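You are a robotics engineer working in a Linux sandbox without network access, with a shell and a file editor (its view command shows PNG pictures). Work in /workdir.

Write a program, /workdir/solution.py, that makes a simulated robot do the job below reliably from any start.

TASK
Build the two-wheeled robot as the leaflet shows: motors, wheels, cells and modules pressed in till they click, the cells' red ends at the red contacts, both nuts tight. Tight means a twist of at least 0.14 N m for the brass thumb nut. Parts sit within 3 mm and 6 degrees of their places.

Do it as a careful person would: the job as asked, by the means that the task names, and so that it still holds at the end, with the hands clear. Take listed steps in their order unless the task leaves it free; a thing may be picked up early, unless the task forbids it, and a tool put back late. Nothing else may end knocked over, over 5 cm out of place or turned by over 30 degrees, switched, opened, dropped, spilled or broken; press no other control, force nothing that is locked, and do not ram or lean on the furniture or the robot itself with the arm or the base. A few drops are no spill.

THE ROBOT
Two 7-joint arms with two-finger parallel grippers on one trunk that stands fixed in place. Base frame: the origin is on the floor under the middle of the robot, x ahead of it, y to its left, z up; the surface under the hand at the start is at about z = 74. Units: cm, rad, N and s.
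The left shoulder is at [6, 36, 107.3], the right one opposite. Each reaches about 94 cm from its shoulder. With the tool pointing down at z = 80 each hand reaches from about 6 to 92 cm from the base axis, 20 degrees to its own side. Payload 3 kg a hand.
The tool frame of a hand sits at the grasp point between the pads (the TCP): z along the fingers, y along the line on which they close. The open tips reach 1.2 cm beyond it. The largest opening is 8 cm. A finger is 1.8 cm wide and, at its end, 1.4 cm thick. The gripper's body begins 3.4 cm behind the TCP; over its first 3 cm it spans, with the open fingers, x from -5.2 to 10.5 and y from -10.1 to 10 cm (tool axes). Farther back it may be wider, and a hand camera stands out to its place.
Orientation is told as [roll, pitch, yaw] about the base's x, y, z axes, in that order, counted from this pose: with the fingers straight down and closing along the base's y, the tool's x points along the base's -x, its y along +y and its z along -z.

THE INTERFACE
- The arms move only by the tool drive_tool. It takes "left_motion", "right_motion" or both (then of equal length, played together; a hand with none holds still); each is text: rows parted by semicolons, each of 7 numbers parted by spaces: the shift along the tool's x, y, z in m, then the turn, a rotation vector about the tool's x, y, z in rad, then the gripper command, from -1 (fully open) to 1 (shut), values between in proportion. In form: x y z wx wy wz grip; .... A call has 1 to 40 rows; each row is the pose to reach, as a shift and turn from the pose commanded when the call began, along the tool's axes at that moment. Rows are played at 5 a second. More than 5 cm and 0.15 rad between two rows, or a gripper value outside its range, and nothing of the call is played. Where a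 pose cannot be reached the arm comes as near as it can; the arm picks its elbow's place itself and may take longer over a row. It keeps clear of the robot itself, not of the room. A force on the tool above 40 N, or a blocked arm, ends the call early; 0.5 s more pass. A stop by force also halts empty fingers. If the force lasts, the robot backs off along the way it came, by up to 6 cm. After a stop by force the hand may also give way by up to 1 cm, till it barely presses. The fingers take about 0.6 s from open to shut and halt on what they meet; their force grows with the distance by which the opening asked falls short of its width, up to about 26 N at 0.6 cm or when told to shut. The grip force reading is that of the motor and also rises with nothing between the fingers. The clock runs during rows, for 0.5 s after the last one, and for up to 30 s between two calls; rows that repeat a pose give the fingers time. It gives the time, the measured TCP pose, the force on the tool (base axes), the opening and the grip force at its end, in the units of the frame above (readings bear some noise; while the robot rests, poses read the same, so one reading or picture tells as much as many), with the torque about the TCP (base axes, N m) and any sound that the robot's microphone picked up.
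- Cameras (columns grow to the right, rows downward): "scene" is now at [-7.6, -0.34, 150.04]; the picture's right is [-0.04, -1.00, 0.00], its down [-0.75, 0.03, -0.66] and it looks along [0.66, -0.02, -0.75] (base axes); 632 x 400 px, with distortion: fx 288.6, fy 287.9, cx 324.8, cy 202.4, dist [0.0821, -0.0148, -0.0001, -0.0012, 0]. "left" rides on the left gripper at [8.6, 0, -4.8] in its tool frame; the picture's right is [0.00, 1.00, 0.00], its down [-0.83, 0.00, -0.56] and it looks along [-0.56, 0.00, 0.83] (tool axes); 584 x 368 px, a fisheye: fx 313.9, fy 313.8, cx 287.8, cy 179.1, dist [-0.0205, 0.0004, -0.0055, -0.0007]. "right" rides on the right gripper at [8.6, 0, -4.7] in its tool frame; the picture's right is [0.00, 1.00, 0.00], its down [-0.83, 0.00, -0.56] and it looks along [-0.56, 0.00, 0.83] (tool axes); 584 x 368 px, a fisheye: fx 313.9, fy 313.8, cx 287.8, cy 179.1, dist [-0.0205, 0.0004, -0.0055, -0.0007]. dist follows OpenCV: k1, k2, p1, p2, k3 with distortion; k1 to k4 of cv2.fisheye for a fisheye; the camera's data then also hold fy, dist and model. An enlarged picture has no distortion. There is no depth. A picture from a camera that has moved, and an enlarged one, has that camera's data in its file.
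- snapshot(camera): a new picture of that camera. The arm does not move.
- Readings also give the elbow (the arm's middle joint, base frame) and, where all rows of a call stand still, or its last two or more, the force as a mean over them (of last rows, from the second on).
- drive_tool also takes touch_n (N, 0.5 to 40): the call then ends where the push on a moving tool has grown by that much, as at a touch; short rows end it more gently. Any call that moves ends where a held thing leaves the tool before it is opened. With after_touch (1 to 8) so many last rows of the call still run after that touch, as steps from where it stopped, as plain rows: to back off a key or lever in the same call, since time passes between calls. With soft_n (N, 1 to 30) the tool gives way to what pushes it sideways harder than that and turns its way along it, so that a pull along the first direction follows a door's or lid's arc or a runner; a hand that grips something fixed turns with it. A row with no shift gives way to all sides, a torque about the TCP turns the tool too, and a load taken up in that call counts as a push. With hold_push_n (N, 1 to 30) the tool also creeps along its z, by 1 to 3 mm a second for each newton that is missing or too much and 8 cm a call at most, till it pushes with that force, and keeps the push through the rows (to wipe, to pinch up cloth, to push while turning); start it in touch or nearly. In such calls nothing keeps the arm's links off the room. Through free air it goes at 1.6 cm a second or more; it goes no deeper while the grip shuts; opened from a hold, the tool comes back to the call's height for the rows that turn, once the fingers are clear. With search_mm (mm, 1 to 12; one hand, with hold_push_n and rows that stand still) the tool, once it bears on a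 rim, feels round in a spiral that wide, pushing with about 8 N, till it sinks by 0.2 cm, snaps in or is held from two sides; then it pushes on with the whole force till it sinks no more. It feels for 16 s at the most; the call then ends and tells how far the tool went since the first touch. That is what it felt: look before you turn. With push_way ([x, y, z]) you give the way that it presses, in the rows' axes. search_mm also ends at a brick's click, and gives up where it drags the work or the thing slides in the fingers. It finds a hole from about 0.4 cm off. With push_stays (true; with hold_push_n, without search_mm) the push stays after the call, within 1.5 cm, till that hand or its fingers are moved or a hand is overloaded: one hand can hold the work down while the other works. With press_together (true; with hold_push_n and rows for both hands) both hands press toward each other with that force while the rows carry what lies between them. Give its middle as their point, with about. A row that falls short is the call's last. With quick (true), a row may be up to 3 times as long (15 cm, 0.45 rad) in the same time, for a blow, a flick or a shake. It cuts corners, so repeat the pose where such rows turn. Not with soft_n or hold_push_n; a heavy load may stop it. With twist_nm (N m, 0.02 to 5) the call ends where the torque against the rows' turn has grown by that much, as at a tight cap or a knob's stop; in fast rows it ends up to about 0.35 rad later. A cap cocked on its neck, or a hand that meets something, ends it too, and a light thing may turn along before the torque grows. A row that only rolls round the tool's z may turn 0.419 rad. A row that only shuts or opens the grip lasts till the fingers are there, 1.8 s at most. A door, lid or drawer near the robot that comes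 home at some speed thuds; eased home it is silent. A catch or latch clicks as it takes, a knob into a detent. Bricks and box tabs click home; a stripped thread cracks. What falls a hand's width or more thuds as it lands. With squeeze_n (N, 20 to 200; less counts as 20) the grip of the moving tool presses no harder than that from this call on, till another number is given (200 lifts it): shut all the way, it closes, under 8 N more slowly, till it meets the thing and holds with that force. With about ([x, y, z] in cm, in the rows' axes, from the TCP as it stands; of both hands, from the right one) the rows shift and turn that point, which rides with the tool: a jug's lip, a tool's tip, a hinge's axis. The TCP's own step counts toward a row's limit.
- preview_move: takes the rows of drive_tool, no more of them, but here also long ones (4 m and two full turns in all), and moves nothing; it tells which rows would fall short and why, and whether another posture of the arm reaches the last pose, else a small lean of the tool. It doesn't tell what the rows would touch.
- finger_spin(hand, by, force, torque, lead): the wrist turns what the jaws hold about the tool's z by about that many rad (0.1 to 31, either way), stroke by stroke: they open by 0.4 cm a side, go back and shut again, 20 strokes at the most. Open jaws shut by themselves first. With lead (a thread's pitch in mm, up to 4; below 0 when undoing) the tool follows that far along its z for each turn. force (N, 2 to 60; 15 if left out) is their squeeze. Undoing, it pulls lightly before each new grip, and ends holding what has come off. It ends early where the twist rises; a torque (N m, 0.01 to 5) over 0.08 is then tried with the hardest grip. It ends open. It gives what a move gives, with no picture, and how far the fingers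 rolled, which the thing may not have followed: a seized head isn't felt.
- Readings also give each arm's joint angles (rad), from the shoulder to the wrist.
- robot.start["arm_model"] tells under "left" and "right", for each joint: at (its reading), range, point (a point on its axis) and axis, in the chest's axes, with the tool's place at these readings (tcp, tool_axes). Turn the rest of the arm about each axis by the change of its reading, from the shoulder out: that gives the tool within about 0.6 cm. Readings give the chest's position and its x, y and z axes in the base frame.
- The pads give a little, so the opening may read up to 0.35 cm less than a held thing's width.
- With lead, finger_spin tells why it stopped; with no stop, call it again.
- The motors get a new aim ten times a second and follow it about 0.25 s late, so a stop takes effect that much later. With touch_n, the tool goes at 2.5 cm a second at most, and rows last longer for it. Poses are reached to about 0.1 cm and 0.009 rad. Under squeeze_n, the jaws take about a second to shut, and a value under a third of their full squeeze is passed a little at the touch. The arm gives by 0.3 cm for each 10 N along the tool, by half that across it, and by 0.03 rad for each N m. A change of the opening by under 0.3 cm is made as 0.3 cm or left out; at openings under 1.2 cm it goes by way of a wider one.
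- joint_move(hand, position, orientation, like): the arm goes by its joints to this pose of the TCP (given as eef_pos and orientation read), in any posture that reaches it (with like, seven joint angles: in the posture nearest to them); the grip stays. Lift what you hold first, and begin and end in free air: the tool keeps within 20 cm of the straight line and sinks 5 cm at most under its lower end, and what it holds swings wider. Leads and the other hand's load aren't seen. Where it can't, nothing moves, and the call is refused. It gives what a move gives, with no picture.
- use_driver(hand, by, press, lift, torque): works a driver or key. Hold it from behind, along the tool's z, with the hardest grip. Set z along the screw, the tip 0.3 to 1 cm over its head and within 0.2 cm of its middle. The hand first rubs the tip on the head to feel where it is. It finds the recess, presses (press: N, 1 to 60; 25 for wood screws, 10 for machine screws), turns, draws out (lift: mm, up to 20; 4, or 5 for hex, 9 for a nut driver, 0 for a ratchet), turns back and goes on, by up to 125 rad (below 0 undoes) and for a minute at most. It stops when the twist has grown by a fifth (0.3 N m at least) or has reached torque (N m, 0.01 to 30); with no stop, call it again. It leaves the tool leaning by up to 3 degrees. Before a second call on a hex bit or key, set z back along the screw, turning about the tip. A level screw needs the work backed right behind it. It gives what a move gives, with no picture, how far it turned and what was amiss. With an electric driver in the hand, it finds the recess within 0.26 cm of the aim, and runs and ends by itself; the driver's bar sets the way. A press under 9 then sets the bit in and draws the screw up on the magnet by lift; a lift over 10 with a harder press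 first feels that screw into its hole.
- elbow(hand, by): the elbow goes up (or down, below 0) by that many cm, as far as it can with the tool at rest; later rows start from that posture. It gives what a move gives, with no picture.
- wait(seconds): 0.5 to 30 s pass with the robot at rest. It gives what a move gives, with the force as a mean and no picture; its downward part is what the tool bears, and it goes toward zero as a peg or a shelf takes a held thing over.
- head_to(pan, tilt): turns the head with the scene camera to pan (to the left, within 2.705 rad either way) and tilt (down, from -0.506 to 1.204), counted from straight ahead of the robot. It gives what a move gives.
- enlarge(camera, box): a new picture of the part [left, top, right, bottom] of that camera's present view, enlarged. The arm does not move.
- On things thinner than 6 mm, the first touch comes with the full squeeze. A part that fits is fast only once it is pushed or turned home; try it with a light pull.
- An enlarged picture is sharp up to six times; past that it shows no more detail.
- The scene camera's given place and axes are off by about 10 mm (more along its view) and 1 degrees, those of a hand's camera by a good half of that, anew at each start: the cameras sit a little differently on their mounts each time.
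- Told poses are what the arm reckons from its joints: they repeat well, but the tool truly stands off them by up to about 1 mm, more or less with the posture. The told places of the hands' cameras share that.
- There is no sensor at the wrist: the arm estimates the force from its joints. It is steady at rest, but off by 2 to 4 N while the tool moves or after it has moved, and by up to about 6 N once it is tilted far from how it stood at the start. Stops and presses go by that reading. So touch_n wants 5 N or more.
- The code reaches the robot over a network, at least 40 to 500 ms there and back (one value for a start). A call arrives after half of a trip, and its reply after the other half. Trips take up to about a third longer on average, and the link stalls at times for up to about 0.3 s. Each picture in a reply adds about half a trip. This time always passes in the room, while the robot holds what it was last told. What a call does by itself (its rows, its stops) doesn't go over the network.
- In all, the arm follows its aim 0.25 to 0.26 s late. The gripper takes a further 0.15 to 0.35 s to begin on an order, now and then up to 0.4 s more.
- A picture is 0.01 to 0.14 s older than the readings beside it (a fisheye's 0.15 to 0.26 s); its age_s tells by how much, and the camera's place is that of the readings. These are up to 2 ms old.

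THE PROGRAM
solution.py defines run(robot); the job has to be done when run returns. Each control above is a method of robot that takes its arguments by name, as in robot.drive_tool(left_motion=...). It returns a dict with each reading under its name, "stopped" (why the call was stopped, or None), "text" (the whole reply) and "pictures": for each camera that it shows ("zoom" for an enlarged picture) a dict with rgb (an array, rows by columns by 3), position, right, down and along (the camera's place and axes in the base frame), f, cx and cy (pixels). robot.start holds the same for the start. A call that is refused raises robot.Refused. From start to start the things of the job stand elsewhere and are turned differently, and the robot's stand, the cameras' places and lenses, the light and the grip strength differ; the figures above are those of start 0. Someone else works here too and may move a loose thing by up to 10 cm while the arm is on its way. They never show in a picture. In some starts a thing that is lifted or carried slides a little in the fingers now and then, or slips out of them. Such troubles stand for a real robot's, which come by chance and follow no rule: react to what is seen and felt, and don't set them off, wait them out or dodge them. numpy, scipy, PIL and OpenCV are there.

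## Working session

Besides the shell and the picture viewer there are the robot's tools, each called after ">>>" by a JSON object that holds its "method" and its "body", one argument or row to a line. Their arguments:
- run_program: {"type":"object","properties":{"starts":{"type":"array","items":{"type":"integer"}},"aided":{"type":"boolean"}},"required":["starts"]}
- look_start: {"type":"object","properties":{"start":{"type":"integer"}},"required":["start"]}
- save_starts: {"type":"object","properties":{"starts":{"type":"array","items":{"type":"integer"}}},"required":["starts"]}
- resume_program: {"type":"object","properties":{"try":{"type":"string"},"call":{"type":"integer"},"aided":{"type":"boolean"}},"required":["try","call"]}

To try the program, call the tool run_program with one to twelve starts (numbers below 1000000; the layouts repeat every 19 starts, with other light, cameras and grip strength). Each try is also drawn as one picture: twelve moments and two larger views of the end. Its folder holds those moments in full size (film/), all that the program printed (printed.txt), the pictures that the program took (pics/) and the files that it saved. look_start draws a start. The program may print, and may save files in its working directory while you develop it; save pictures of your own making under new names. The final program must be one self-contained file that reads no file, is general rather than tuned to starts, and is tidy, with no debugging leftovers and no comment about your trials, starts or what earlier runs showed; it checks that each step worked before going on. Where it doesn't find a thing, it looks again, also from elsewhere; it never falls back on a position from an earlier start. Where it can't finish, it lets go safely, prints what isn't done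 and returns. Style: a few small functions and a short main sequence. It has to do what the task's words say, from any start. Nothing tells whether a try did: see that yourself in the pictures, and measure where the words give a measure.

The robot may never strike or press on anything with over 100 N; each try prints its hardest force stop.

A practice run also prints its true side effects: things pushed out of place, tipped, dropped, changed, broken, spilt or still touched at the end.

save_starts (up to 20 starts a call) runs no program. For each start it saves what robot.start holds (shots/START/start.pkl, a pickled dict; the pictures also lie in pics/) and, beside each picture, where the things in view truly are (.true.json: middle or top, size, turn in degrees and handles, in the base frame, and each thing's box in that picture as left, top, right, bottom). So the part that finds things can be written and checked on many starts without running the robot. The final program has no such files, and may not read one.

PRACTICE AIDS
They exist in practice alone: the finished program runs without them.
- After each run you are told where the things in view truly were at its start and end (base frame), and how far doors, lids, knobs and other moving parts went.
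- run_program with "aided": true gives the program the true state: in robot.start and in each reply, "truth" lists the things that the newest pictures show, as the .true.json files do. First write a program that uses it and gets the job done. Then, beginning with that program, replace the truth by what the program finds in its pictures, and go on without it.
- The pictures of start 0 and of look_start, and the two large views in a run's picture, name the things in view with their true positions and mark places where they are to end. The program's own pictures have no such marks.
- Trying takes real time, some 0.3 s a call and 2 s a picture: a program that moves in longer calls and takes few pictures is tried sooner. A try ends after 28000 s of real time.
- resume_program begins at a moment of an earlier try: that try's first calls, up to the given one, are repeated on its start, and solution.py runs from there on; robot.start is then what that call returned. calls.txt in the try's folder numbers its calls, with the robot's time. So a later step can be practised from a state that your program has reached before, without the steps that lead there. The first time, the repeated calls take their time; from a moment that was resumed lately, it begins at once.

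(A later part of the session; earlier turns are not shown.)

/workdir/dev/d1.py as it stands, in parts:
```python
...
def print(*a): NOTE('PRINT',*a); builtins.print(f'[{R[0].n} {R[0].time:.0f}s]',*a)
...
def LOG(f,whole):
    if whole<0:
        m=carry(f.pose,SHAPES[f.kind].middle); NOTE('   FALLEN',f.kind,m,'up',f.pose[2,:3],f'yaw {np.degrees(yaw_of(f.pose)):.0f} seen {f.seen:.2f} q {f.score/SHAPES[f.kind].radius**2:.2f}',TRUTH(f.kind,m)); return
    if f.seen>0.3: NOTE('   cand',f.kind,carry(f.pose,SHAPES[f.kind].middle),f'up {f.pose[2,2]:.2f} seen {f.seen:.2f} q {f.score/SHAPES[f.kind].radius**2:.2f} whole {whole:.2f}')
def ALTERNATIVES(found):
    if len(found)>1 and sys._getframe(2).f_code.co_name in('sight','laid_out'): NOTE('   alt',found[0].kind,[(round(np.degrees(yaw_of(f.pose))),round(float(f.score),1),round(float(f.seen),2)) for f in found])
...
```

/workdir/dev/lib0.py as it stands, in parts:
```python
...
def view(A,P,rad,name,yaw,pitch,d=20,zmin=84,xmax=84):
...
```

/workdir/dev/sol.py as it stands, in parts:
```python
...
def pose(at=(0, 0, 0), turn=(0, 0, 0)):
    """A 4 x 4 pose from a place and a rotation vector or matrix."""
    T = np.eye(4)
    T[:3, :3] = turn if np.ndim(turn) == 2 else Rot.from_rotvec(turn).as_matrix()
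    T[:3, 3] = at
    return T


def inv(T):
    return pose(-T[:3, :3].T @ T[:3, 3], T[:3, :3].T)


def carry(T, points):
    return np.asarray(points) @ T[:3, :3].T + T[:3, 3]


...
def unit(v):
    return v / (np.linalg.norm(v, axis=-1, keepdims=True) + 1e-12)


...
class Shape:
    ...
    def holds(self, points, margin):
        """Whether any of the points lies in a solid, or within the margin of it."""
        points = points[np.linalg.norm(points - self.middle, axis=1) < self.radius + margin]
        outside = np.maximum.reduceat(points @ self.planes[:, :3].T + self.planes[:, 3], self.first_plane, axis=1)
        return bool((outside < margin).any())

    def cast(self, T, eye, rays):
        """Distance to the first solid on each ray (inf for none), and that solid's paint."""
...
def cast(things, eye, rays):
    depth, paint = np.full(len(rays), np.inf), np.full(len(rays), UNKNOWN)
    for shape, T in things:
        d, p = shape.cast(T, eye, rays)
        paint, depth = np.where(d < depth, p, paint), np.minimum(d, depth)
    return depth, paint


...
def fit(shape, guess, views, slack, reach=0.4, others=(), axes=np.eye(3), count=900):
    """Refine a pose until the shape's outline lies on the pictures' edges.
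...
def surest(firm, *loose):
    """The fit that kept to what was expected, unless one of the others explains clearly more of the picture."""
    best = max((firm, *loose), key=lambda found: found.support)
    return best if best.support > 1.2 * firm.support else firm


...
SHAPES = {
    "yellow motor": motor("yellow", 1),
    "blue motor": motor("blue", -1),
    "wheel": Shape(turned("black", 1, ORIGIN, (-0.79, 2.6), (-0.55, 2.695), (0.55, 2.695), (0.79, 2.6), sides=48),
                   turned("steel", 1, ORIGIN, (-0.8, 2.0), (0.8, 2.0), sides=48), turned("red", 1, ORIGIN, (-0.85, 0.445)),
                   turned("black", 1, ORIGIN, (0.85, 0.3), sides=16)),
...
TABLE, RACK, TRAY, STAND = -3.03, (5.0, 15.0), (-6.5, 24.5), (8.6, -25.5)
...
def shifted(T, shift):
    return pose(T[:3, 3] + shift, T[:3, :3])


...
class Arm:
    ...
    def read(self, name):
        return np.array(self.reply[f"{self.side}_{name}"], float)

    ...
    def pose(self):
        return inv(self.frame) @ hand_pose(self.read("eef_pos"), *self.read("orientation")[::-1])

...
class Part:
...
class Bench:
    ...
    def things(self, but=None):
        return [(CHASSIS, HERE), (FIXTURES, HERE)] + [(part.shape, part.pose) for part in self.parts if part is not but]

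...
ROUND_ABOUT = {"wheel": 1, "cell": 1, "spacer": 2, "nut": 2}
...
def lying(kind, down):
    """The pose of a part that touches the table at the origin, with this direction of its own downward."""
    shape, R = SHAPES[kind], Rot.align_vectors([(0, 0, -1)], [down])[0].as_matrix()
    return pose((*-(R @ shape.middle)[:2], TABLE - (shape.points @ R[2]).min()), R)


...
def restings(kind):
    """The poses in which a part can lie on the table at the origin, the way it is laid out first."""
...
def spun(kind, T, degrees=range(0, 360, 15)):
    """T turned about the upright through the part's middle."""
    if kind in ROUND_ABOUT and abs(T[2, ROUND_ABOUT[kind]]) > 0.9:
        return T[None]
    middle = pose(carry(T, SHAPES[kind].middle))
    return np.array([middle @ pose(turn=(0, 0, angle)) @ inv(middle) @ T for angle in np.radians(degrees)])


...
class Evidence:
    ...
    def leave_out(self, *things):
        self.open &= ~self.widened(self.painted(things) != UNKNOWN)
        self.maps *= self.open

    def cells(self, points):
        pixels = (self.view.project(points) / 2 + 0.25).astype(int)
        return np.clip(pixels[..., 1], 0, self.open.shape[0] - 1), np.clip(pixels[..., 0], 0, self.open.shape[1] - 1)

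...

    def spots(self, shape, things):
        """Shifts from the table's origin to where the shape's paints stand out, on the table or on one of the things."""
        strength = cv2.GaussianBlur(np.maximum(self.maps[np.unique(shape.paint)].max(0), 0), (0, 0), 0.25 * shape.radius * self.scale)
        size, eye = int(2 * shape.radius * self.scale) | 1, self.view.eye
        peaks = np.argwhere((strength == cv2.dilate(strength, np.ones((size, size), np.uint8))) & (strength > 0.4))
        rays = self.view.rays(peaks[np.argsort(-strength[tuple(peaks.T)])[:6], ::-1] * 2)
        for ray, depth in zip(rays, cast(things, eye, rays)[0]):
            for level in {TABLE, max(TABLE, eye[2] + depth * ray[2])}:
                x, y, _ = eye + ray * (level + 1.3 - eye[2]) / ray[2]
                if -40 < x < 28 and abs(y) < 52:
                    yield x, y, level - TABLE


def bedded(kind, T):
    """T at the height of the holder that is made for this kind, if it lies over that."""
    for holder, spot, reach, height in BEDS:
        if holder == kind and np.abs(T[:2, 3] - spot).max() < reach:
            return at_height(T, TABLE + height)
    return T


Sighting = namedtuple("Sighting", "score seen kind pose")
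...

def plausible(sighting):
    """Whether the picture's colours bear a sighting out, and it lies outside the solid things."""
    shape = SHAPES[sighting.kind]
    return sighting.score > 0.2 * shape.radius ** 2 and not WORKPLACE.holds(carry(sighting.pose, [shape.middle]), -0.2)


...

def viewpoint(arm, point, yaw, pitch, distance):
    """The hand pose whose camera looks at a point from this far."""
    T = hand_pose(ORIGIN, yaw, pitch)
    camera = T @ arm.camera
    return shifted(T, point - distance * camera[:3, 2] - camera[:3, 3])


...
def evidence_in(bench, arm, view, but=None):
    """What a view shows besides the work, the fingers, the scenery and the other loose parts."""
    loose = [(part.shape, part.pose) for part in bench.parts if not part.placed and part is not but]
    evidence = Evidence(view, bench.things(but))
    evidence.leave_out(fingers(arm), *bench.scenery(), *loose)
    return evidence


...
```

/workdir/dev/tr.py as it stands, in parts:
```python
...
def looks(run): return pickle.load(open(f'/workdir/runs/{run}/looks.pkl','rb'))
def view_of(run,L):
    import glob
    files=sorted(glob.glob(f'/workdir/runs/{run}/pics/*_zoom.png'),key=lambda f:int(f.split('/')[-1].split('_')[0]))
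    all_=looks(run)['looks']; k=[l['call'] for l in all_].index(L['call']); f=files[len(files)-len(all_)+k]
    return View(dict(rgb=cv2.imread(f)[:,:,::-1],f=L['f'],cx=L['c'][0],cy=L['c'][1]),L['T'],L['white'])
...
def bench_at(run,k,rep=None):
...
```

```bash
cd /workdir; python - <<'E'
p='src/g_find.py'; s=open(p).read()
old=s[s.index('    def spots(self'):s.index('def bedded(')]
new='''    def strength(self, shape, blur):
        """How much the shape's paints stand out, blurred by this share of its size."""
        return cv2.GaussianBlur(np.maximum(self.maps[np.unique(shape.paint)].max(0), 0), (0, 0), blur * shape.radius * self.scale)

    def spots(self, shape, things):
        """Shifts from the table's origin to where the shape's paints stand out, on the table or on one of the things."""
        strength, size, eye = self.strength(shape, 0.25), int(2 * shape.radius * self.scale) | 1, self.view.eye
        peaks = np.argwhere((strength == cv2.dilate(strength, np.ones((size, size), np.uint8))) & (strength > 0.4))
        rays = self.view.rays(peaks[np.argsort(-strength[tuple(peaks.T)])[:6], ::-1] * 2)
        for ray, depth in zip(rays, cast(things, eye, rays)[0]):
            for level in {TABLE, max(TABLE, eye[2] + depth * ray[2])}:
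                x, y, _ = eye + ray * (level + 1.3 - eye[2]) / ray[2]
                if -40 < x < 28 and abs(y) < 52:
                    yield x, y, level - TABLE


'''
s=s.replace(old,new)
old=s[s.index('def plausible('):s.index('def viewpoint')]
new='''def plausible(sighting, others):
    """Whether the colours bear a sighting out, and it reaches neither into the table nor into the other things."""
    shape = SHAPES[sighting.kind]
    points = carry(sighting.pose, np.r_[shape.points, [shape.middle + (0.5, 0, 0)]])
    return (sighting.score > 0.2 * shape.radius ** 2 and points[:, 2].min() > TABLE - 0.4
            and not any(other.holds(carry(inv(T), points), -0.45) for other, T in others))


def overturned(kind, T):
    """T turned by half a turn about each axis of the part's body."""
    middle = pose(SHAPES[kind].middle * (1, 0, 1))
    return [T @ middle @ pose(turn=np.pi * axis) @ inv(middle) for axis in np.eye(3)]


def recognise(evidence, kind, rough, others, maybe_askew):
    """Refine a rough pose of a resting part, trying the other turns that look alike as well."""
    shape, askew = SHAPES[kind], (0.5, 0.5, 0.5, 0.15, 0.15, 0.15)
    flat = (0.5, 0.5, 0.03, 0.003, 0.003, 0.1 if len(spun(kind, rough)) > 1 else 0.001)
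    slacks = [askew] if kind == "deck" else [flat, askew] if maybe_askew else [flat]

    def refined(T):
        T, seen, *_ = surest(*(fit(shape, T, [evidence.view], slack, 0.2 + 0.13 * shape.radius, others, count=500) for slack in slacks))
        return Sighting(evidence.best(shape, [T], 0.05, 3, 60)[1], seen, kind, T)
    found = [refined(bedded(kind, rough))]
    if found[0].seen > 0.25:
        turns = [evidence.best(shape, [T], 0.12, 3, 44) for T in spun(kind, found[0].pose)]
        scores = np.array([score for _, score in turns])
        peaks = (scores > np.roll(scores, 1)) & (scores >= np.roll(scores, -1)) & (scores > 0.8 * scores[0])
        found += [refined(turns[k][0]) for k in np.argsort(-scores) if peaks[k] and k][:3]
    if "motor" in kind and maybe_askew and abs(rough[2, 2]) > 0.9:
        found.append(refined(overturned(kind, found[0].pose)[0]))
    ALTERNATIVES(found)
    best = max(found, key=merit)
    if kind == "wheel":
        return best._replace(pose=evidence.best(shape, [best.pose, best.pose @ pose(turn=(0, 0, np.pi))], 0, 1, 150)[0])
    return best


def suspects(evidence, kinds, supports, ways):
    """Rough sightings of the kinds in so many of their ways to lie, best first. What is left out meanwhile is passed over."""
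    rough = []
    for kind in kinds:
        shape = SHAPES[kind]
        for spot, T in product(evidence.spots(shape, supports), restings(kind)[:ways]):
            found, score = evidence.best(shape, spun(kind, shifted(T, spot)), 0.7 * shape.radius, 15, 18)
            rough.append(Sighting(score, 0, kind, found))
    for sighting in sorted(rough, key=lambda sighting: -sighting.score):
        shape = SHAPES[sighting.kind]
        if evidence.best(shape, [sighting.pose], 0, 1, 18)[1] > max(0.6 * sighting.score, 0.3 * shape.radius ** 2):
            yield sighting


def laid_out(evidence, kinds, others):
    """The parts of the given kinds that a view shows whole, lying the way they are laid out."""
    for _, _, kind, T in suspects(evidence, kinds, (), 1):
        shape, found = SHAPES[kind], recognise(evidence, kind, T, others, maybe_askew=False)
        whole = evidence.open[evidence.cells(carry(found.pose, shape.wires))].mean()
        LOG(found, whole)
        if found.seen > 0.45 and plausible(found, others):
            evidence.leave_out((shape, found.pose))
            if whole > 0.85:
                yield found


def lattice(reach, steps=3):
    return np.array(list(product(np.linspace(-reach, reach, steps), repeat=3)))


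def attitudes(kind):
    """Poses of a part with all sorts of sides downward, those that it can rest on first."""
    axis = 2 if kind == "buzzer" else ROUND_ABOUT.get(kind)
    downs = [unit(way) for way in lattice(1) if way.any()]
    if axis:
        downs = [np.roll((np.cos(angle), np.sin(angle), 0), axis) for angle in np.radians(range(20, 180, 28))]
    return restings(kind) + [lying(kind, down) for down in downs]


def fallen(evidences, kind, near, others):
    """From views of several sides: the sighting of a part near a point that may lie any way round, or None."""
    shape, views = SHAPES[kind], [evidence.view for evidence in evidences]

    def likeliest(poses, reach, count):
        shifts = lattice(reach * shape.radius)
        scores = [np.mean([evidence.scores(shape, T, shifts, count) for evidence in evidences], 0) for T in poses]
        return sorted((Sighting(s.max(), 0, kind, shifted(T, shifts[s.argmax()])) for s, T in zip(scores, poses)), key=lambda s: -s.score)

    def refined(T):
        for reach in (0.3 + 0.13 * shape.radius, 0.3):
            T, seen, *_ = fit(shape, T, views, (0.5, 0.5, 0.5, 0.3, 0.3, 0.3), reach, others, count=300)
        return likeliest([T], 0, 50)[0]._replace(seen=seen)
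    points = near + lattice(shape.radius + 2.5, 41)
    points = points[points[:, 2] > TABLE + 0.5]
    centre = points[np.argmax(sum(np.sqrt(evidence.strength(shape, 0.4))[evidence.cells(points)] for evidence in evidences))]
    rough = likeliest([S for T in attitudes(kind) for S in spun(kind, shifted(T, centre - carry(T, shape.middle)))], 0.18, 18)
    rough = [likeliest([T @ pose(shape.middle, turn) @ pose(-shape.middle) for turn in lattice(0.2)], 0.09, 24)[0] for *_, T in rough[:12]]
    found = [refined(sighting.pose) for sighting in sorted(rough, key=lambda s: -s.score)[:6]]
    found += [refined(T) for T in overturned(kind, max(found, key=merit).pose)]
    best = max((sighting for sighting in found if plausible(sighting, others)), key=merit, default=None)
    LOG(best or max(found, key=merit), -1)
    return best if best and best.seen > 0.4 else None


'''
s=s.replace(old,new); open(p,'w').write(s)
E
python build.py; cd dev; cat > t10.py <<'E'
from tr import *
import sol
TN={'yellow motor':'yellow','blue motor':'blue','driver':'driver m'}
def groups(run):
    Ls=looks(run)['looks']; log=open(f'/workdir/runs/{run}/log.txt').read().split('\n')
    F={int(l[1:].split()[0]):l.split('FALLEN ')[1].split(' [')[0] for l in log if 'FALLEN' in l}
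    G=[]
    for L in Ls:
        if L['call'] in F:
            if G and np.allclose(G[-1][1][0]['point'],L['point']) and len(G[-1][1])<3: G[-1][1].append(L)
            else: G.append((F[L['call']],[L]))
    return G
def test(run,kind,Ls):
    b=bench_at(run,0); L=Ls[0]; b.parts=[Part(k,T) for k,T,p in L['parts']]
    for q,(k,T,p) in zip(b.parts,L['parts']): q.placed=p
    evs=[]; t=time.time()
    for L in Ls:
        class A: width=L['width']; pose=L['hand']
        evs.append(evidence_in(b,A,view_of(run,L)))
    got=[]; sol.LOG=lambda f,w:got.append(f)
    ok=fallen(evs,kind,L['point'],b.things()); f=got[0]; m=carry(f.pose,SHAPES[kind].middle*(1,0,1))
    tr=[(carry(inv(L['frame']),x['centre']),x) for x in L['truth'] if TN.get(kind,kind) in x['name']]
    c,x=min(tr,key=lambda c:np.linalg.norm(c[0]-m)) if tr else (m*0,{})
    print(run[4:],L['call'],kind,len(Ls),'OK ' if ok else 'no ',f'seen {f.seen:.2f} q {f.score/SHAPES[kind].radius**2:.2f}',m.round(1),'err',(m-c).round(1),'up',f.pose[2,:3].round(2),'tilt',x.get('tilt'),f'{time.time()-t:.0f}s',flush=True)
    return evs,f
if __name__=='__main__':
    for run in sys.argv[1:]:
        G=[g for g in groups(run) if len(g[1])>1]; 
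        for kind,Ls in G[:5]: test(run,kind,Ls)
E
(python t10.py 026_start12 026_start11 > /tmp/a.txt 2>&1 & python t10.py 026_start1 026_start10 026_start13 > /tmp/b.txt 2>&1; wait); cat /tmp/a.txt /tmp/b.txt | sed 's/  */ /g'
```

```text
1717 lines
start12 78 yellow motor 3 OK seen 0.61 q 1.66 [-4.2 1.4 1.6] err [-0. -0.1 -0.1] up [-0.07 0.33 0.94] tilt 20 10s
start12 93 yellow motor 3 OK seen 0.59 q 1.80 [-4.2 1.5 1.6] err [-0. -0. 0.] up [-0.06 -0.35 -0.93] tilt 20 11s
start11 77 yellow motor 3 OK seen 0.55 q 1.64 [-1.8 1.5 1.6] err [ 0.1 -0.1 0.1] up [0.17 0.98 0.06] tilt 87 13s
start11 112 yellow motor 2 OK seen 0.56 q 1.82 [-1.8 1.5 1.5] err [-0. 0.1 -0. ] up [0.17 0.98 0.06] tilt 87 8s
start11 139 yellow motor 2 OK seen 0.56 q 1.66 [-1.8 1.5 1.5] err [-0. 0. -0.1] up [0.17 0.98 0.05] tilt 87 6s
start11 167 yellow motor 3 no seen 0.29 q 1.42 [-1. -1.1 1.1] err [ 0.8 -2.5 -0.5] up [-0.65 -0.75 0.04] tilt 87 9s
start11 195 yellow motor 3 no seen 0.29 q 1.42 [-1. -1.1 1.1] err [ 0.8 -2.5 -0.5] up [-0.65 -0.76 0.05] tilt 87 11s
start1 255 blue motor 3 OK seen 0.47 q 1.58 [-4.6 -3.3 1.1] err [-2.6 -0. -0. ] up [-0. -0.04 1. ] tilt 180 10s
start1 281 blue motor 2 OK seen 0.47 q 1.72 [-4.6 -3.3 1.1] err [-2.6 -0. -0.1] up [-0.01 -0.02 1. ] tilt 180 9s
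start1 296 blue motor 3 OK seen 0.57 q 1.85 [-1.8 -3.4 1.1] err [-1.8 -3.4 1.1] up [ 0.01 0.01 -1. ] tilt None 11s
start1 366 blue motor 3 OK seen 0.58 q 1.78 [-1.8 -3.4 1.1] err [-1.8 -3.4 1.1] up [ 0.01 0.03 -1. ] tilt None 12s
start1 419 blue motor 3 OK seen 0.48 q 1.58 [-4.5 -3.4 1.1] err [-4.5 -3.4 1.1] up [-0. -0.07 1. ] tilt None 10s
start10 56 buzzer 3 no seen 0.25 q 0.04 [-8.9 -2.1 -1.1] err [-28.8 7.7 1.2] up [-0.19 0.91 0.37] tilt 0 11s
start10 145 buzzer 3 no seen 0.15 q 0.97 [-9.9 -3.5 -2.3] err [-29.8 6.3 -0.1] up [-0.43 -0.87 -0.25] tilt 0 7s
start10 418 buzzer 3 no seen 0.00 q -1.02 [-8. -2.3 -2.5] err [-27.8 7.4 -0.3] up [-0.81 -0.28 0.52] tilt 0 9s
start10 620 spacer 3 no seen 0.19 q 1.43 [20. -9.3 -2.4] err [24.7 -9.2 -3.8] up [-0.83 0.49 0.27] tilt 0 9s
start10 628 spacer 3 no seen 0.03 q 0.24 [-5.9 -6.7 -2.8] err [-1.2 -6.6 -4.2] up [ 0.79 -0.5 0.35] tilt 0 10s
start13 489 spacer 3 no seen 0.14 q 0.64 [-18.7 -9.8 -2.7] err [-14.4 -9.8 -4.2] up [-0.82 -0.29 -0.5 ] tilt 2 8s
start13 495 spacer 3 no seen 0.28 q 0.41 [ 19.1 -20. -2.5] err [ 23.4 -19.9 -4. ] up [-0.79 0.61 0.05] tilt 2 8s
start13 556 spacer 3 no seen 0.14 q 0.64 [-18.8 -9.7 -3. ] err [-14.4 -9.6 -4.5] up [-0.12 0.96 0.27] tilt 2 9s
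start13 570 spacer 3 no seen 0.12 q 0.26 [-19.2 -13.1 -2.3] err [-14.8 -13. -3.8] up [-0.11 -0.99 -0.14] tilt 2 6s
start13 584 spacer 2 no seen 0.30 q 0.29 [ 19.3 -14. -2.3] err [ 23.7 -13.9 -3.8] up [ 0.94 -0.29 -0.16] tilt 2 4s
```

```bash
cd /workdir && wc -l src/*.py && cat src/a_vis.py
```

```text
  316 src/a_vis.py
  151 src/b_kit.py
  185 src/c_arm.py
   46 src/d_bench.py
  260 src/e_plan.py
   67 src/f_move.py
  206 src/g_find.py
  154 src/h_survey.py
  316 src/i_steps.py
 1701 total
"""Builds the two-wheeled robot from its kit, in the order of the leaflet."""
from collections import Counter, namedtuple
from contextlib import suppress
from functools import lru_cache
from itertools import islice, product

import cv2
import numpy as np
from scipy.optimize import least_squares
from scipy.spatial import ConvexHull
from scipy.spatial.transform import Rotation as Rot

# ---------------------------------------------------------------- poses

def pose(at=(0, 0, 0), turn=(0, 0, 0)):
    """A 4 x 4 pose from a place and a rotation vector or matrix."""
    T = np.eye(4)
    T[:3, :3] = turn if np.ndim(turn) == 2 else Rot.from_rotvec(turn).as_matrix()
    T[:3, 3] = at
    return T


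def inv(T):
    return pose(-T[:3, :3].T @ T[:3, 3], T[:3, :3].T)


def carry(T, points):
    return np.asarray(points) @ T[:3, :3].T + T[:3, 3]


def turn_of(T):
    return Rot.from_matrix(T[:3, :3]).as_rotvec()


def nudged(T, step):
    """T shifted and turned about its own origin, in base axes."""
    return pose(T[:3, 3] + step[:3], Rot.from_rotvec(step[3:]).as_matrix() @ T[:3, :3])


def offset(A, B):
    """The step that nudges A onto B."""
    return np.r_[B[:3, 3] - A[:3, 3], turn_of(B @ inv(A))]


def yaw_of(T):
    return np.arctan2(T[1, 0], T[0, 0])


def unit(v):
    return v / (np.linalg.norm(v, axis=-1, keepdims=True) + 1e-12)


# ---------------------------------------------------------------- shapes

PAINT = {
    "alu": (1.0, 1.0, 1.03), "steel": (0.76, 0.76, 0.76), "white": (1.15, 1.15, 1.15), "black": (0.22, 0.22, 0.22),
    "jig": (0.4, 0.4, 0.42), "grey": (0.58, 0.58, 0.6), "yellow": (1.22, 1.0, 0.33), "blue": (0.4, 0.6, 1.01),
    "navy": (0.31, 0.44, 0.76), "red": (0.94, 0.3, 0.28), "green": (0.38, 0.85, 0.49), "board": (0.3, 0.74, 0.48),
    "gold": (1.0, 0.85, 0.5), "brass": (0.96, 0.85, 0.51), "tarnish": (0.31, 0.26, 0.09), "purple": (0.69, 0.44, 0.93),
    "edge": (0.65, 0.62, 0.5), "mat": (0.74, 0.85, 0.83), "table": (1.0, 1.0, 1.0),
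}
PAINTS = list(PAINT)
GROUNDS, UNKNOWN = [PAINTS.index("mat"), PAINTS.index("table")], -1


def slab(paint, xs, ys, zs, corner=0.0):
    """A box with rounded upright corners; a single height gives a printed patch."""
    zs = (zs, zs + 0.003) if np.isscalar(zs) else zs
    (x0, x1), (y0, y1) = sorted(xs), sorted(ys)
    angles = np.linspace(0, np.pi / 2, 4 if corner else 1)
    ring = [(x + sx * corner * (np.cos(a) - 1), y + sy * corner * (np.sin(a) - 1))
            for sx, x in ((-1, x0), (1, x1)) for sy, y in ((-1, y0), (1, y1)) for a in angles]
    return paint, np.array([(x, y, z) for x, y in ring for z in zs], float)


def turned(paint, axis, at, *profile, sides=24):
    """A round solid about an axis through `at`, from (height, radius) pairs."""
    if len(profile) == 1:
        profile = ((profile[0][0] - 0.003, profile[0][1]), (profile[0][0] + 0.003, profile[0][1]))
    a = np.arange(sides) * 2 * np.pi / sides
    rings = np.concatenate([np.c_[np.full(sides, h), r * np.cos(a), r * np.sin(a)] for h, r in profile])
    return paint, np.roll(rings, axis, axis=1) + at


def wall(paint, axis, run, inner, outer, height, bevel=0.0):
    """An upright wall along x or y with a lead-in at its inner top edge."""
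    lip = inner + bevel * np.sign(outer - inner)
    section = [(inner, 0), (outer, 0), (outer, height), (lip, height), (inner, height - 1.7 * bevel)]
    return paint, np.array([((t, s, z), (s, t, z))[axis] for t in run for s, z in section], float)


def pocket(paint, x, y, half_x, half_y, thick, height, bevel=0.0):
    return [solid for s in (-1, 1) for solid in (
        wall(paint, 0, (x - half_x - thick, x + half_x + thick), y + s * half_y, y + s * (half_y + thick), height, bevel),
        wall(paint, 1, (y - half_y - thick, y + half_y + thick), x + s * half_x, x + s * (half_x + thick), height, bevel))]


def span(middle, size):
    return middle - size / 2, middle + size / 2


class Shape:
    """A thing made of painted convex solids."""

    def __init__(self, *solids):
        self.solids = solids
        self.paint = np.array([PAINTS.index(paint) for paint, _ in solids])
        self.points = np.concatenate([points for _, points in solids])
        planes, ends, faces, owner, first = [], [], [], [], 0
        for k, (_, points) in enumerate(solids):
            hull = ConvexHull(points)
            planes.append(hull.equations[np.unique(hull.equations.round(5) + 0.0, axis=0, return_index=True)[1]])
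            for i, corner in np.argwhere(hull.neighbors > np.arange(len(hull.neighbors))[:, None]):
                pair = hull.equations[[i, hull.neighbors[i, corner]]]
                if pair[0, :3] @ pair[1, :3] < 0.99999:
                    ends.append(np.delete(hull.simplices[i], corner) + first)
                    faces.append(pair)
                    owner.append(k)
            first += len(points)
        self.first_plane = np.cumsum([0] + [len(p) for p in planes[:-1]])
        self.planes = np.concatenate(planes).astype(np.float32)
        self.ends, self.faces, self.owner = np.array(ends), np.array(faces), np.array(owner)
        self.low, self.high = self.points.min(0), self.points.max(0)
        a, b = self.points[self.ends.T]
        self.wires = np.unique(np.round(np.concatenate([a + share * (b - a) for share in np.linspace(0, 1, 9)]) * 2), axis=0) / 2
        self.middle, self.radius = (self.low + self.high) / 2, np.linalg.norm(self.high - self.low) / 2

    def holds(self, points, margin):
        """Whether any of the points lies in a solid, or within the margin of it."""
        points = points[np.linalg.norm(points - self.middle, axis=1) < self.radius + margin]
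        outside = np.maximum.reduceat(points @ self.planes[:, :3].T + self.planes[:, 3], self.first_plane, axis=1)
        return bool((outside < margin).any())

    def cast(self, T, eye, rays):
        """Distance to the first solid on each ray (inf for none), and that solid's paint."""
        depth, paint = np.full(len(rays), np.inf), np.full(len(rays), UNKNOWN)
        eye, rays = carry(inv(T), eye), rays @ T[:3, :3]
        near = np.linalg.norm(np.cross(self.middle - eye, rays), axis=1) < self.radius
        if near.any():
            slope = rays[near].astype(np.float32) @ self.planes[:, :3].T
            slope[slope == 0] = 1e-9
            t = -(self.planes @ np.append(eye, 1)).astype(np.float32) / slope
            enter = np.maximum.reduceat(np.where(slope < 0, t, -np.inf), self.first_plane, axis=1)
            leave = np.minimum.reduceat(np.where(slope > 0, t, np.inf), self.first_plane, axis=1)
            enter[(enter > leave) | (enter < 0)] = np.inf
            depth[near] = enter.min(1)
            paint[near] = self.paint[enter.argmin(1)]
        return depth, np.where(np.isfinite(depth), paint, UNKNOWN)


def cast(things, eye, rays):
    depth, paint = np.full(len(rays), np.inf), np.full(len(rays), UNKNOWN)
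    for shape, T in things:
        d, p = shape.cast(T, eye, rays)
        paint, depth = np.where(d < depth, p, paint), np.minimum(d, depth)
    return depth, paint


# ---------------------------------------------------------------- pictures

def tint(rgb):
    """Log brightness and two colour coordinates of white-balanced values."""
    r, g, b = np.moveaxis(np.asarray(rgb, np.float32), -1, 0)
    level = (r + g + b) / 3 + 0.15
    return np.stack([np.log(level), (r - g) / level, (r + g - 2 * b) / (1.73 * level)], -1)


TINTS = tint(list(PAINT.values()))
SPREADS = np.array([(0.35, s, s) for s in 0.06 + 0.22 * np.linalg.norm(TINTS[:, 1:], axis=1)], np.float32)


def likeness(tints, paint):
    """From 0 to 1: how well colours suit a paint."""
    return np.exp(-0.5 * (((tints - TINTS[paint]) / SPREADS[paint]) ** 2).sum(-1))


class View:
    """An undistorted, white-balanced picture with its camera's pose."""

    def __init__(self, picture, T, white):
        self.rgb = (picture["rgb"] / white).astype(np.float32)
        self.T, self.f, self.centre = T, picture["f"], np.array([picture["cx"], picture["cy"]])
        self.size = np.array(self.rgb.shape[1::-1])

    @property
    def eye(self):
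        return self.T[:3, 3]

    def project(self, points):
        c = (np.asarray(points) - self.eye) @ self.T[:3, :3]
        return self.f * c[..., :2] / np.maximum(c[..., 2:], 0.1) + self.centre

    def rays(self, pixels):
        flat = (np.asarray(pixels) - self.centre) / self.f
        return unit(np.concatenate([flat, np.ones_like(flat[..., :1])], -1) @ self.T[:3, :3].T)

    def shows(self, pixels, margin=3):
        return ((pixels > margin) & (pixels < self.size - 1 - margin)).all(-1)

    def colours(self, pixels, blur=0.7):
        grid = np.asarray(pixels, np.float32)
        return cv2.remap(cv2.GaussianBlur(self.rgb, (0, 0), blur), grid, None, cv2.INTER_LINEAR,
                         borderMode=cv2.BORDER_REPLICATE)


def outline(view, shape, T, others, count):
    """Points of the shape's visible paint borders: place, direction and the paints on either side."""
    facing = shape.faces @ np.append(carry(inv(T), view.eye), 1) > 0
    edges = np.flatnonzero(facing[:, 0] != facing[:, 1])
    a, b = (carry(T, shape.points[shape.ends[edges, k]]) for k in (0, 1))
    pa, pb = view.project(a), view.project(b)
    lengths = np.linalg.norm(pb - pa, axis=1)
    spacing = max(3.0, lengths.sum() / count)
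    marks = np.arange(1.0, lengths.sum(), spacing)
    k = np.searchsorted(np.cumsum(lengths), marks)
    share = 1 - (np.cumsum(lengths)[k] - marks) / lengths[k]
    places = a[k] + share[:, None] * (b - a)[k]
    pixels, normals = view.project(places), unit(pb - pa)[k, ::-1] * (1, -1)
    distance = np.linalg.norm(places - view.eye, axis=1)
    own, keep = shape.paint[shape.owner[edges[k]]], view.shows(pixels)
    sides = []
    for gap in (-0.3, 0.3, -2.0, 2.0):
        depth, paint = cast([(shape, T), *others], view.eye, view.rays(pixels + gap * normals))
        sides.append(paint)
        if abs(gap) < 1:
            keep &= depth > distance - 0.12 - 8 * distance / view.f
    keep &= (sides[0] != sides[1]) & ((sides[0] == own) | (sides[1] == own))
    keep &= (sides[0] == sides[2]) & (sides[1] == sides[3])
    keep &= (np.minimum(*sides[:2]) == UNKNOWN) | (np.abs(TINTS[sides[0]] - TINTS[sides[1]]).max(1) > 0.2)
    return dict(places=carry(inv(T), places)[keep], normals=normals[keep], paints=np.c_[sides[0], sides[1]][keep], spacing=spacing)


def find_edges(view, T, marks, reach):
    """Colour steps across each outline point: their offsets in pixels and how well they suit its paints."""
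    step = max(0.8, reach / 10)
    along = np.arange(-13, 14) * step
    pixels = view.project(carry(T, marks["places"]))
    profile = view.colours(pixels[:, None] + along[:, None] * marks["normals"][:, None], 0.5 + 0.4 * step)
    level = np.sqrt(profile.mean(-1) + 0.1)[:, 1:-1]
    slope = np.linalg.norm(profile[:, 2:] - profile[:, :-2], axis=-1)
    before, here, after = slope[:, 1:-3], slope[:, 2:-2], slope[:, 3:-1]
    offsets = along[3:-3] + step * np.clip(0.5 * (before - after) / np.minimum(before - 2 * here + after, -1e-6), -1, 1)
    score = (here >= before) * (here > after) * np.tanh((here / level[:, 2:-2] / 0.09) ** 2)
    tints = tint(profile)
    for paint, colours in zip(marks["paints"].T, (tints[:, :-6], tints[:, 6:])):
        score *= np.where(paint[:, None] == UNKNOWN, 0.8, 0.2 + 0.8 * np.sqrt(likeness(colours, paint[:, None])))
    jump = TINTS[marks["paints"][:, 1]] - TINTS[marks["paints"][:, 0]]
    wrong_way = np.einsum("nkc,nc->nk", tints[:, 5:-1] - tints[:, 1:-5], jump) < 0
    score[wrong_way & (marks["paints"].min(1) != UNKNOWN)[:, None]] *= 0.05
    return (pixels * marks["normals"]).sum(1)[:, None] + offsets, score


def edge_terms(view, T, marks, found, blur):
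    """Each outline point's miss in pixels, its weight and its change with a step of the pose."""
    places = carry(T, marks["places"])
    misses = found[0] - (view.project(places) * marks["normals"]).sum(1)[:, None]
    votes = found[1] * np.exp(-0.5 * (misses / blur) ** 2)
    total = votes.sum(1)
    c = (places - view.eye) @ view.T[:3, :3]
    pull = np.c_[marks["normals"], -(marks["normals"] * c[:, :2]).sum(1) / c[:, 2]] * view.f / c[:, 2:] @ view.T[:3, :3].T
    change = np.c_[pull, np.cross(places - T[:3, 3], pull)]
    return (votes * misses).sum(1) / (total + 1e-9), total / (total + 0.15), change


Fit = namedtuple("Fit", "pose seen support firmness")


def fit(shape, guess, views, slack, reach=0.4, others=(), axes=np.eye(3), count=900):
    """Refine a pose until the shape's outline lies on the pictures' edges.

    slack says how far the guess may be off along and about the given axes. Besides the pose, the result tells
    what share of the outline was seen, how many pixels long that is, and how firmly each direction is fixed.
    """
    frame = np.kron(np.eye(2), axes)
    prior, T = frame @ np.diag(1 / np.square(slack)) @ frame.T, guess
    for width in (reach, reach, reach / 2, reach / 4, reach / 10, 0):
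        sights = []
        for view in views:
            marks = outline(view, shape, T, others, count)
            pixels = max(5.0, width * view.f / np.linalg.norm(T[:3, 3] - view.eye))
            if len(marks["places"]) > 10:
                sights.append((view, marks, find_edges(view, T, marks, pixels), pixels))
        if not sights:
            return Fit(T, 0.0, 0.0, prior)
        for share in (0.6, 0.4, 0.3, 0.2):
            firmness, push, weights, support = prior.copy(), prior @ offset(T, guess), [], 0.0
            for view, marks, found, pixels in sights:
                miss, weight, change = edge_terms(view, T, marks, found, share * pixels)
                weights.append(weight)
                support += weight.sum() * marks["spacing"]
                weight = weight * min(1.0, 60 / len(weight)) / (0.2 * pixels) ** 2
                firmness += change.T @ (weight[:, None] * change)
                push += change.T @ (weight * miss)
            T = nudged(T, 1.3 * np.linalg.solve(firmness, push))
    return Fit(T, np.concatenate(weights).mean(), support, firmness)


def surest(firm, *loose):
    """The fit that kept to what was expected, unless one of the others explains clearly more of the picture."""
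    best = max((firm, *loose), key=lambda found: found.support)
    return best if best.support > 1.2 * firm.support else firm


def solve_mount(sights, mount_slack=(0.6, 0.01)):
    """How a camera really sits, from poses of one fixed, level thing fitted under its told poses."""
    def misses(x):
        thing = pose(x[6:9], (0, 0, x[9]))
        rows = [x[:6] / np.repeat(mount_slack, 3)]
        for told, relative, firmness in sights:
            spread = np.linalg.inv(firmness) + np.diag(np.repeat([0.03, 0.002], 3) ** 2)
            rows.append(np.linalg.solve(np.linalg.cholesky(spread), offset(told @ pose(x[:3], x[3:6]) @ relative, thing)))
        return np.concatenate(rows)
    first = sights[0][0] @ sights[0][1]
    result = least_squares(misses, np.r_[np.zeros(6), first[:3, 3], yaw_of(first)], loss="soft_l1")
    x = result.x
    return pose(x[:3], x[3:6]), pose(x[6:9], (0, 0, x[9])), np.sqrt(np.mean(result.fun ** 2))
```

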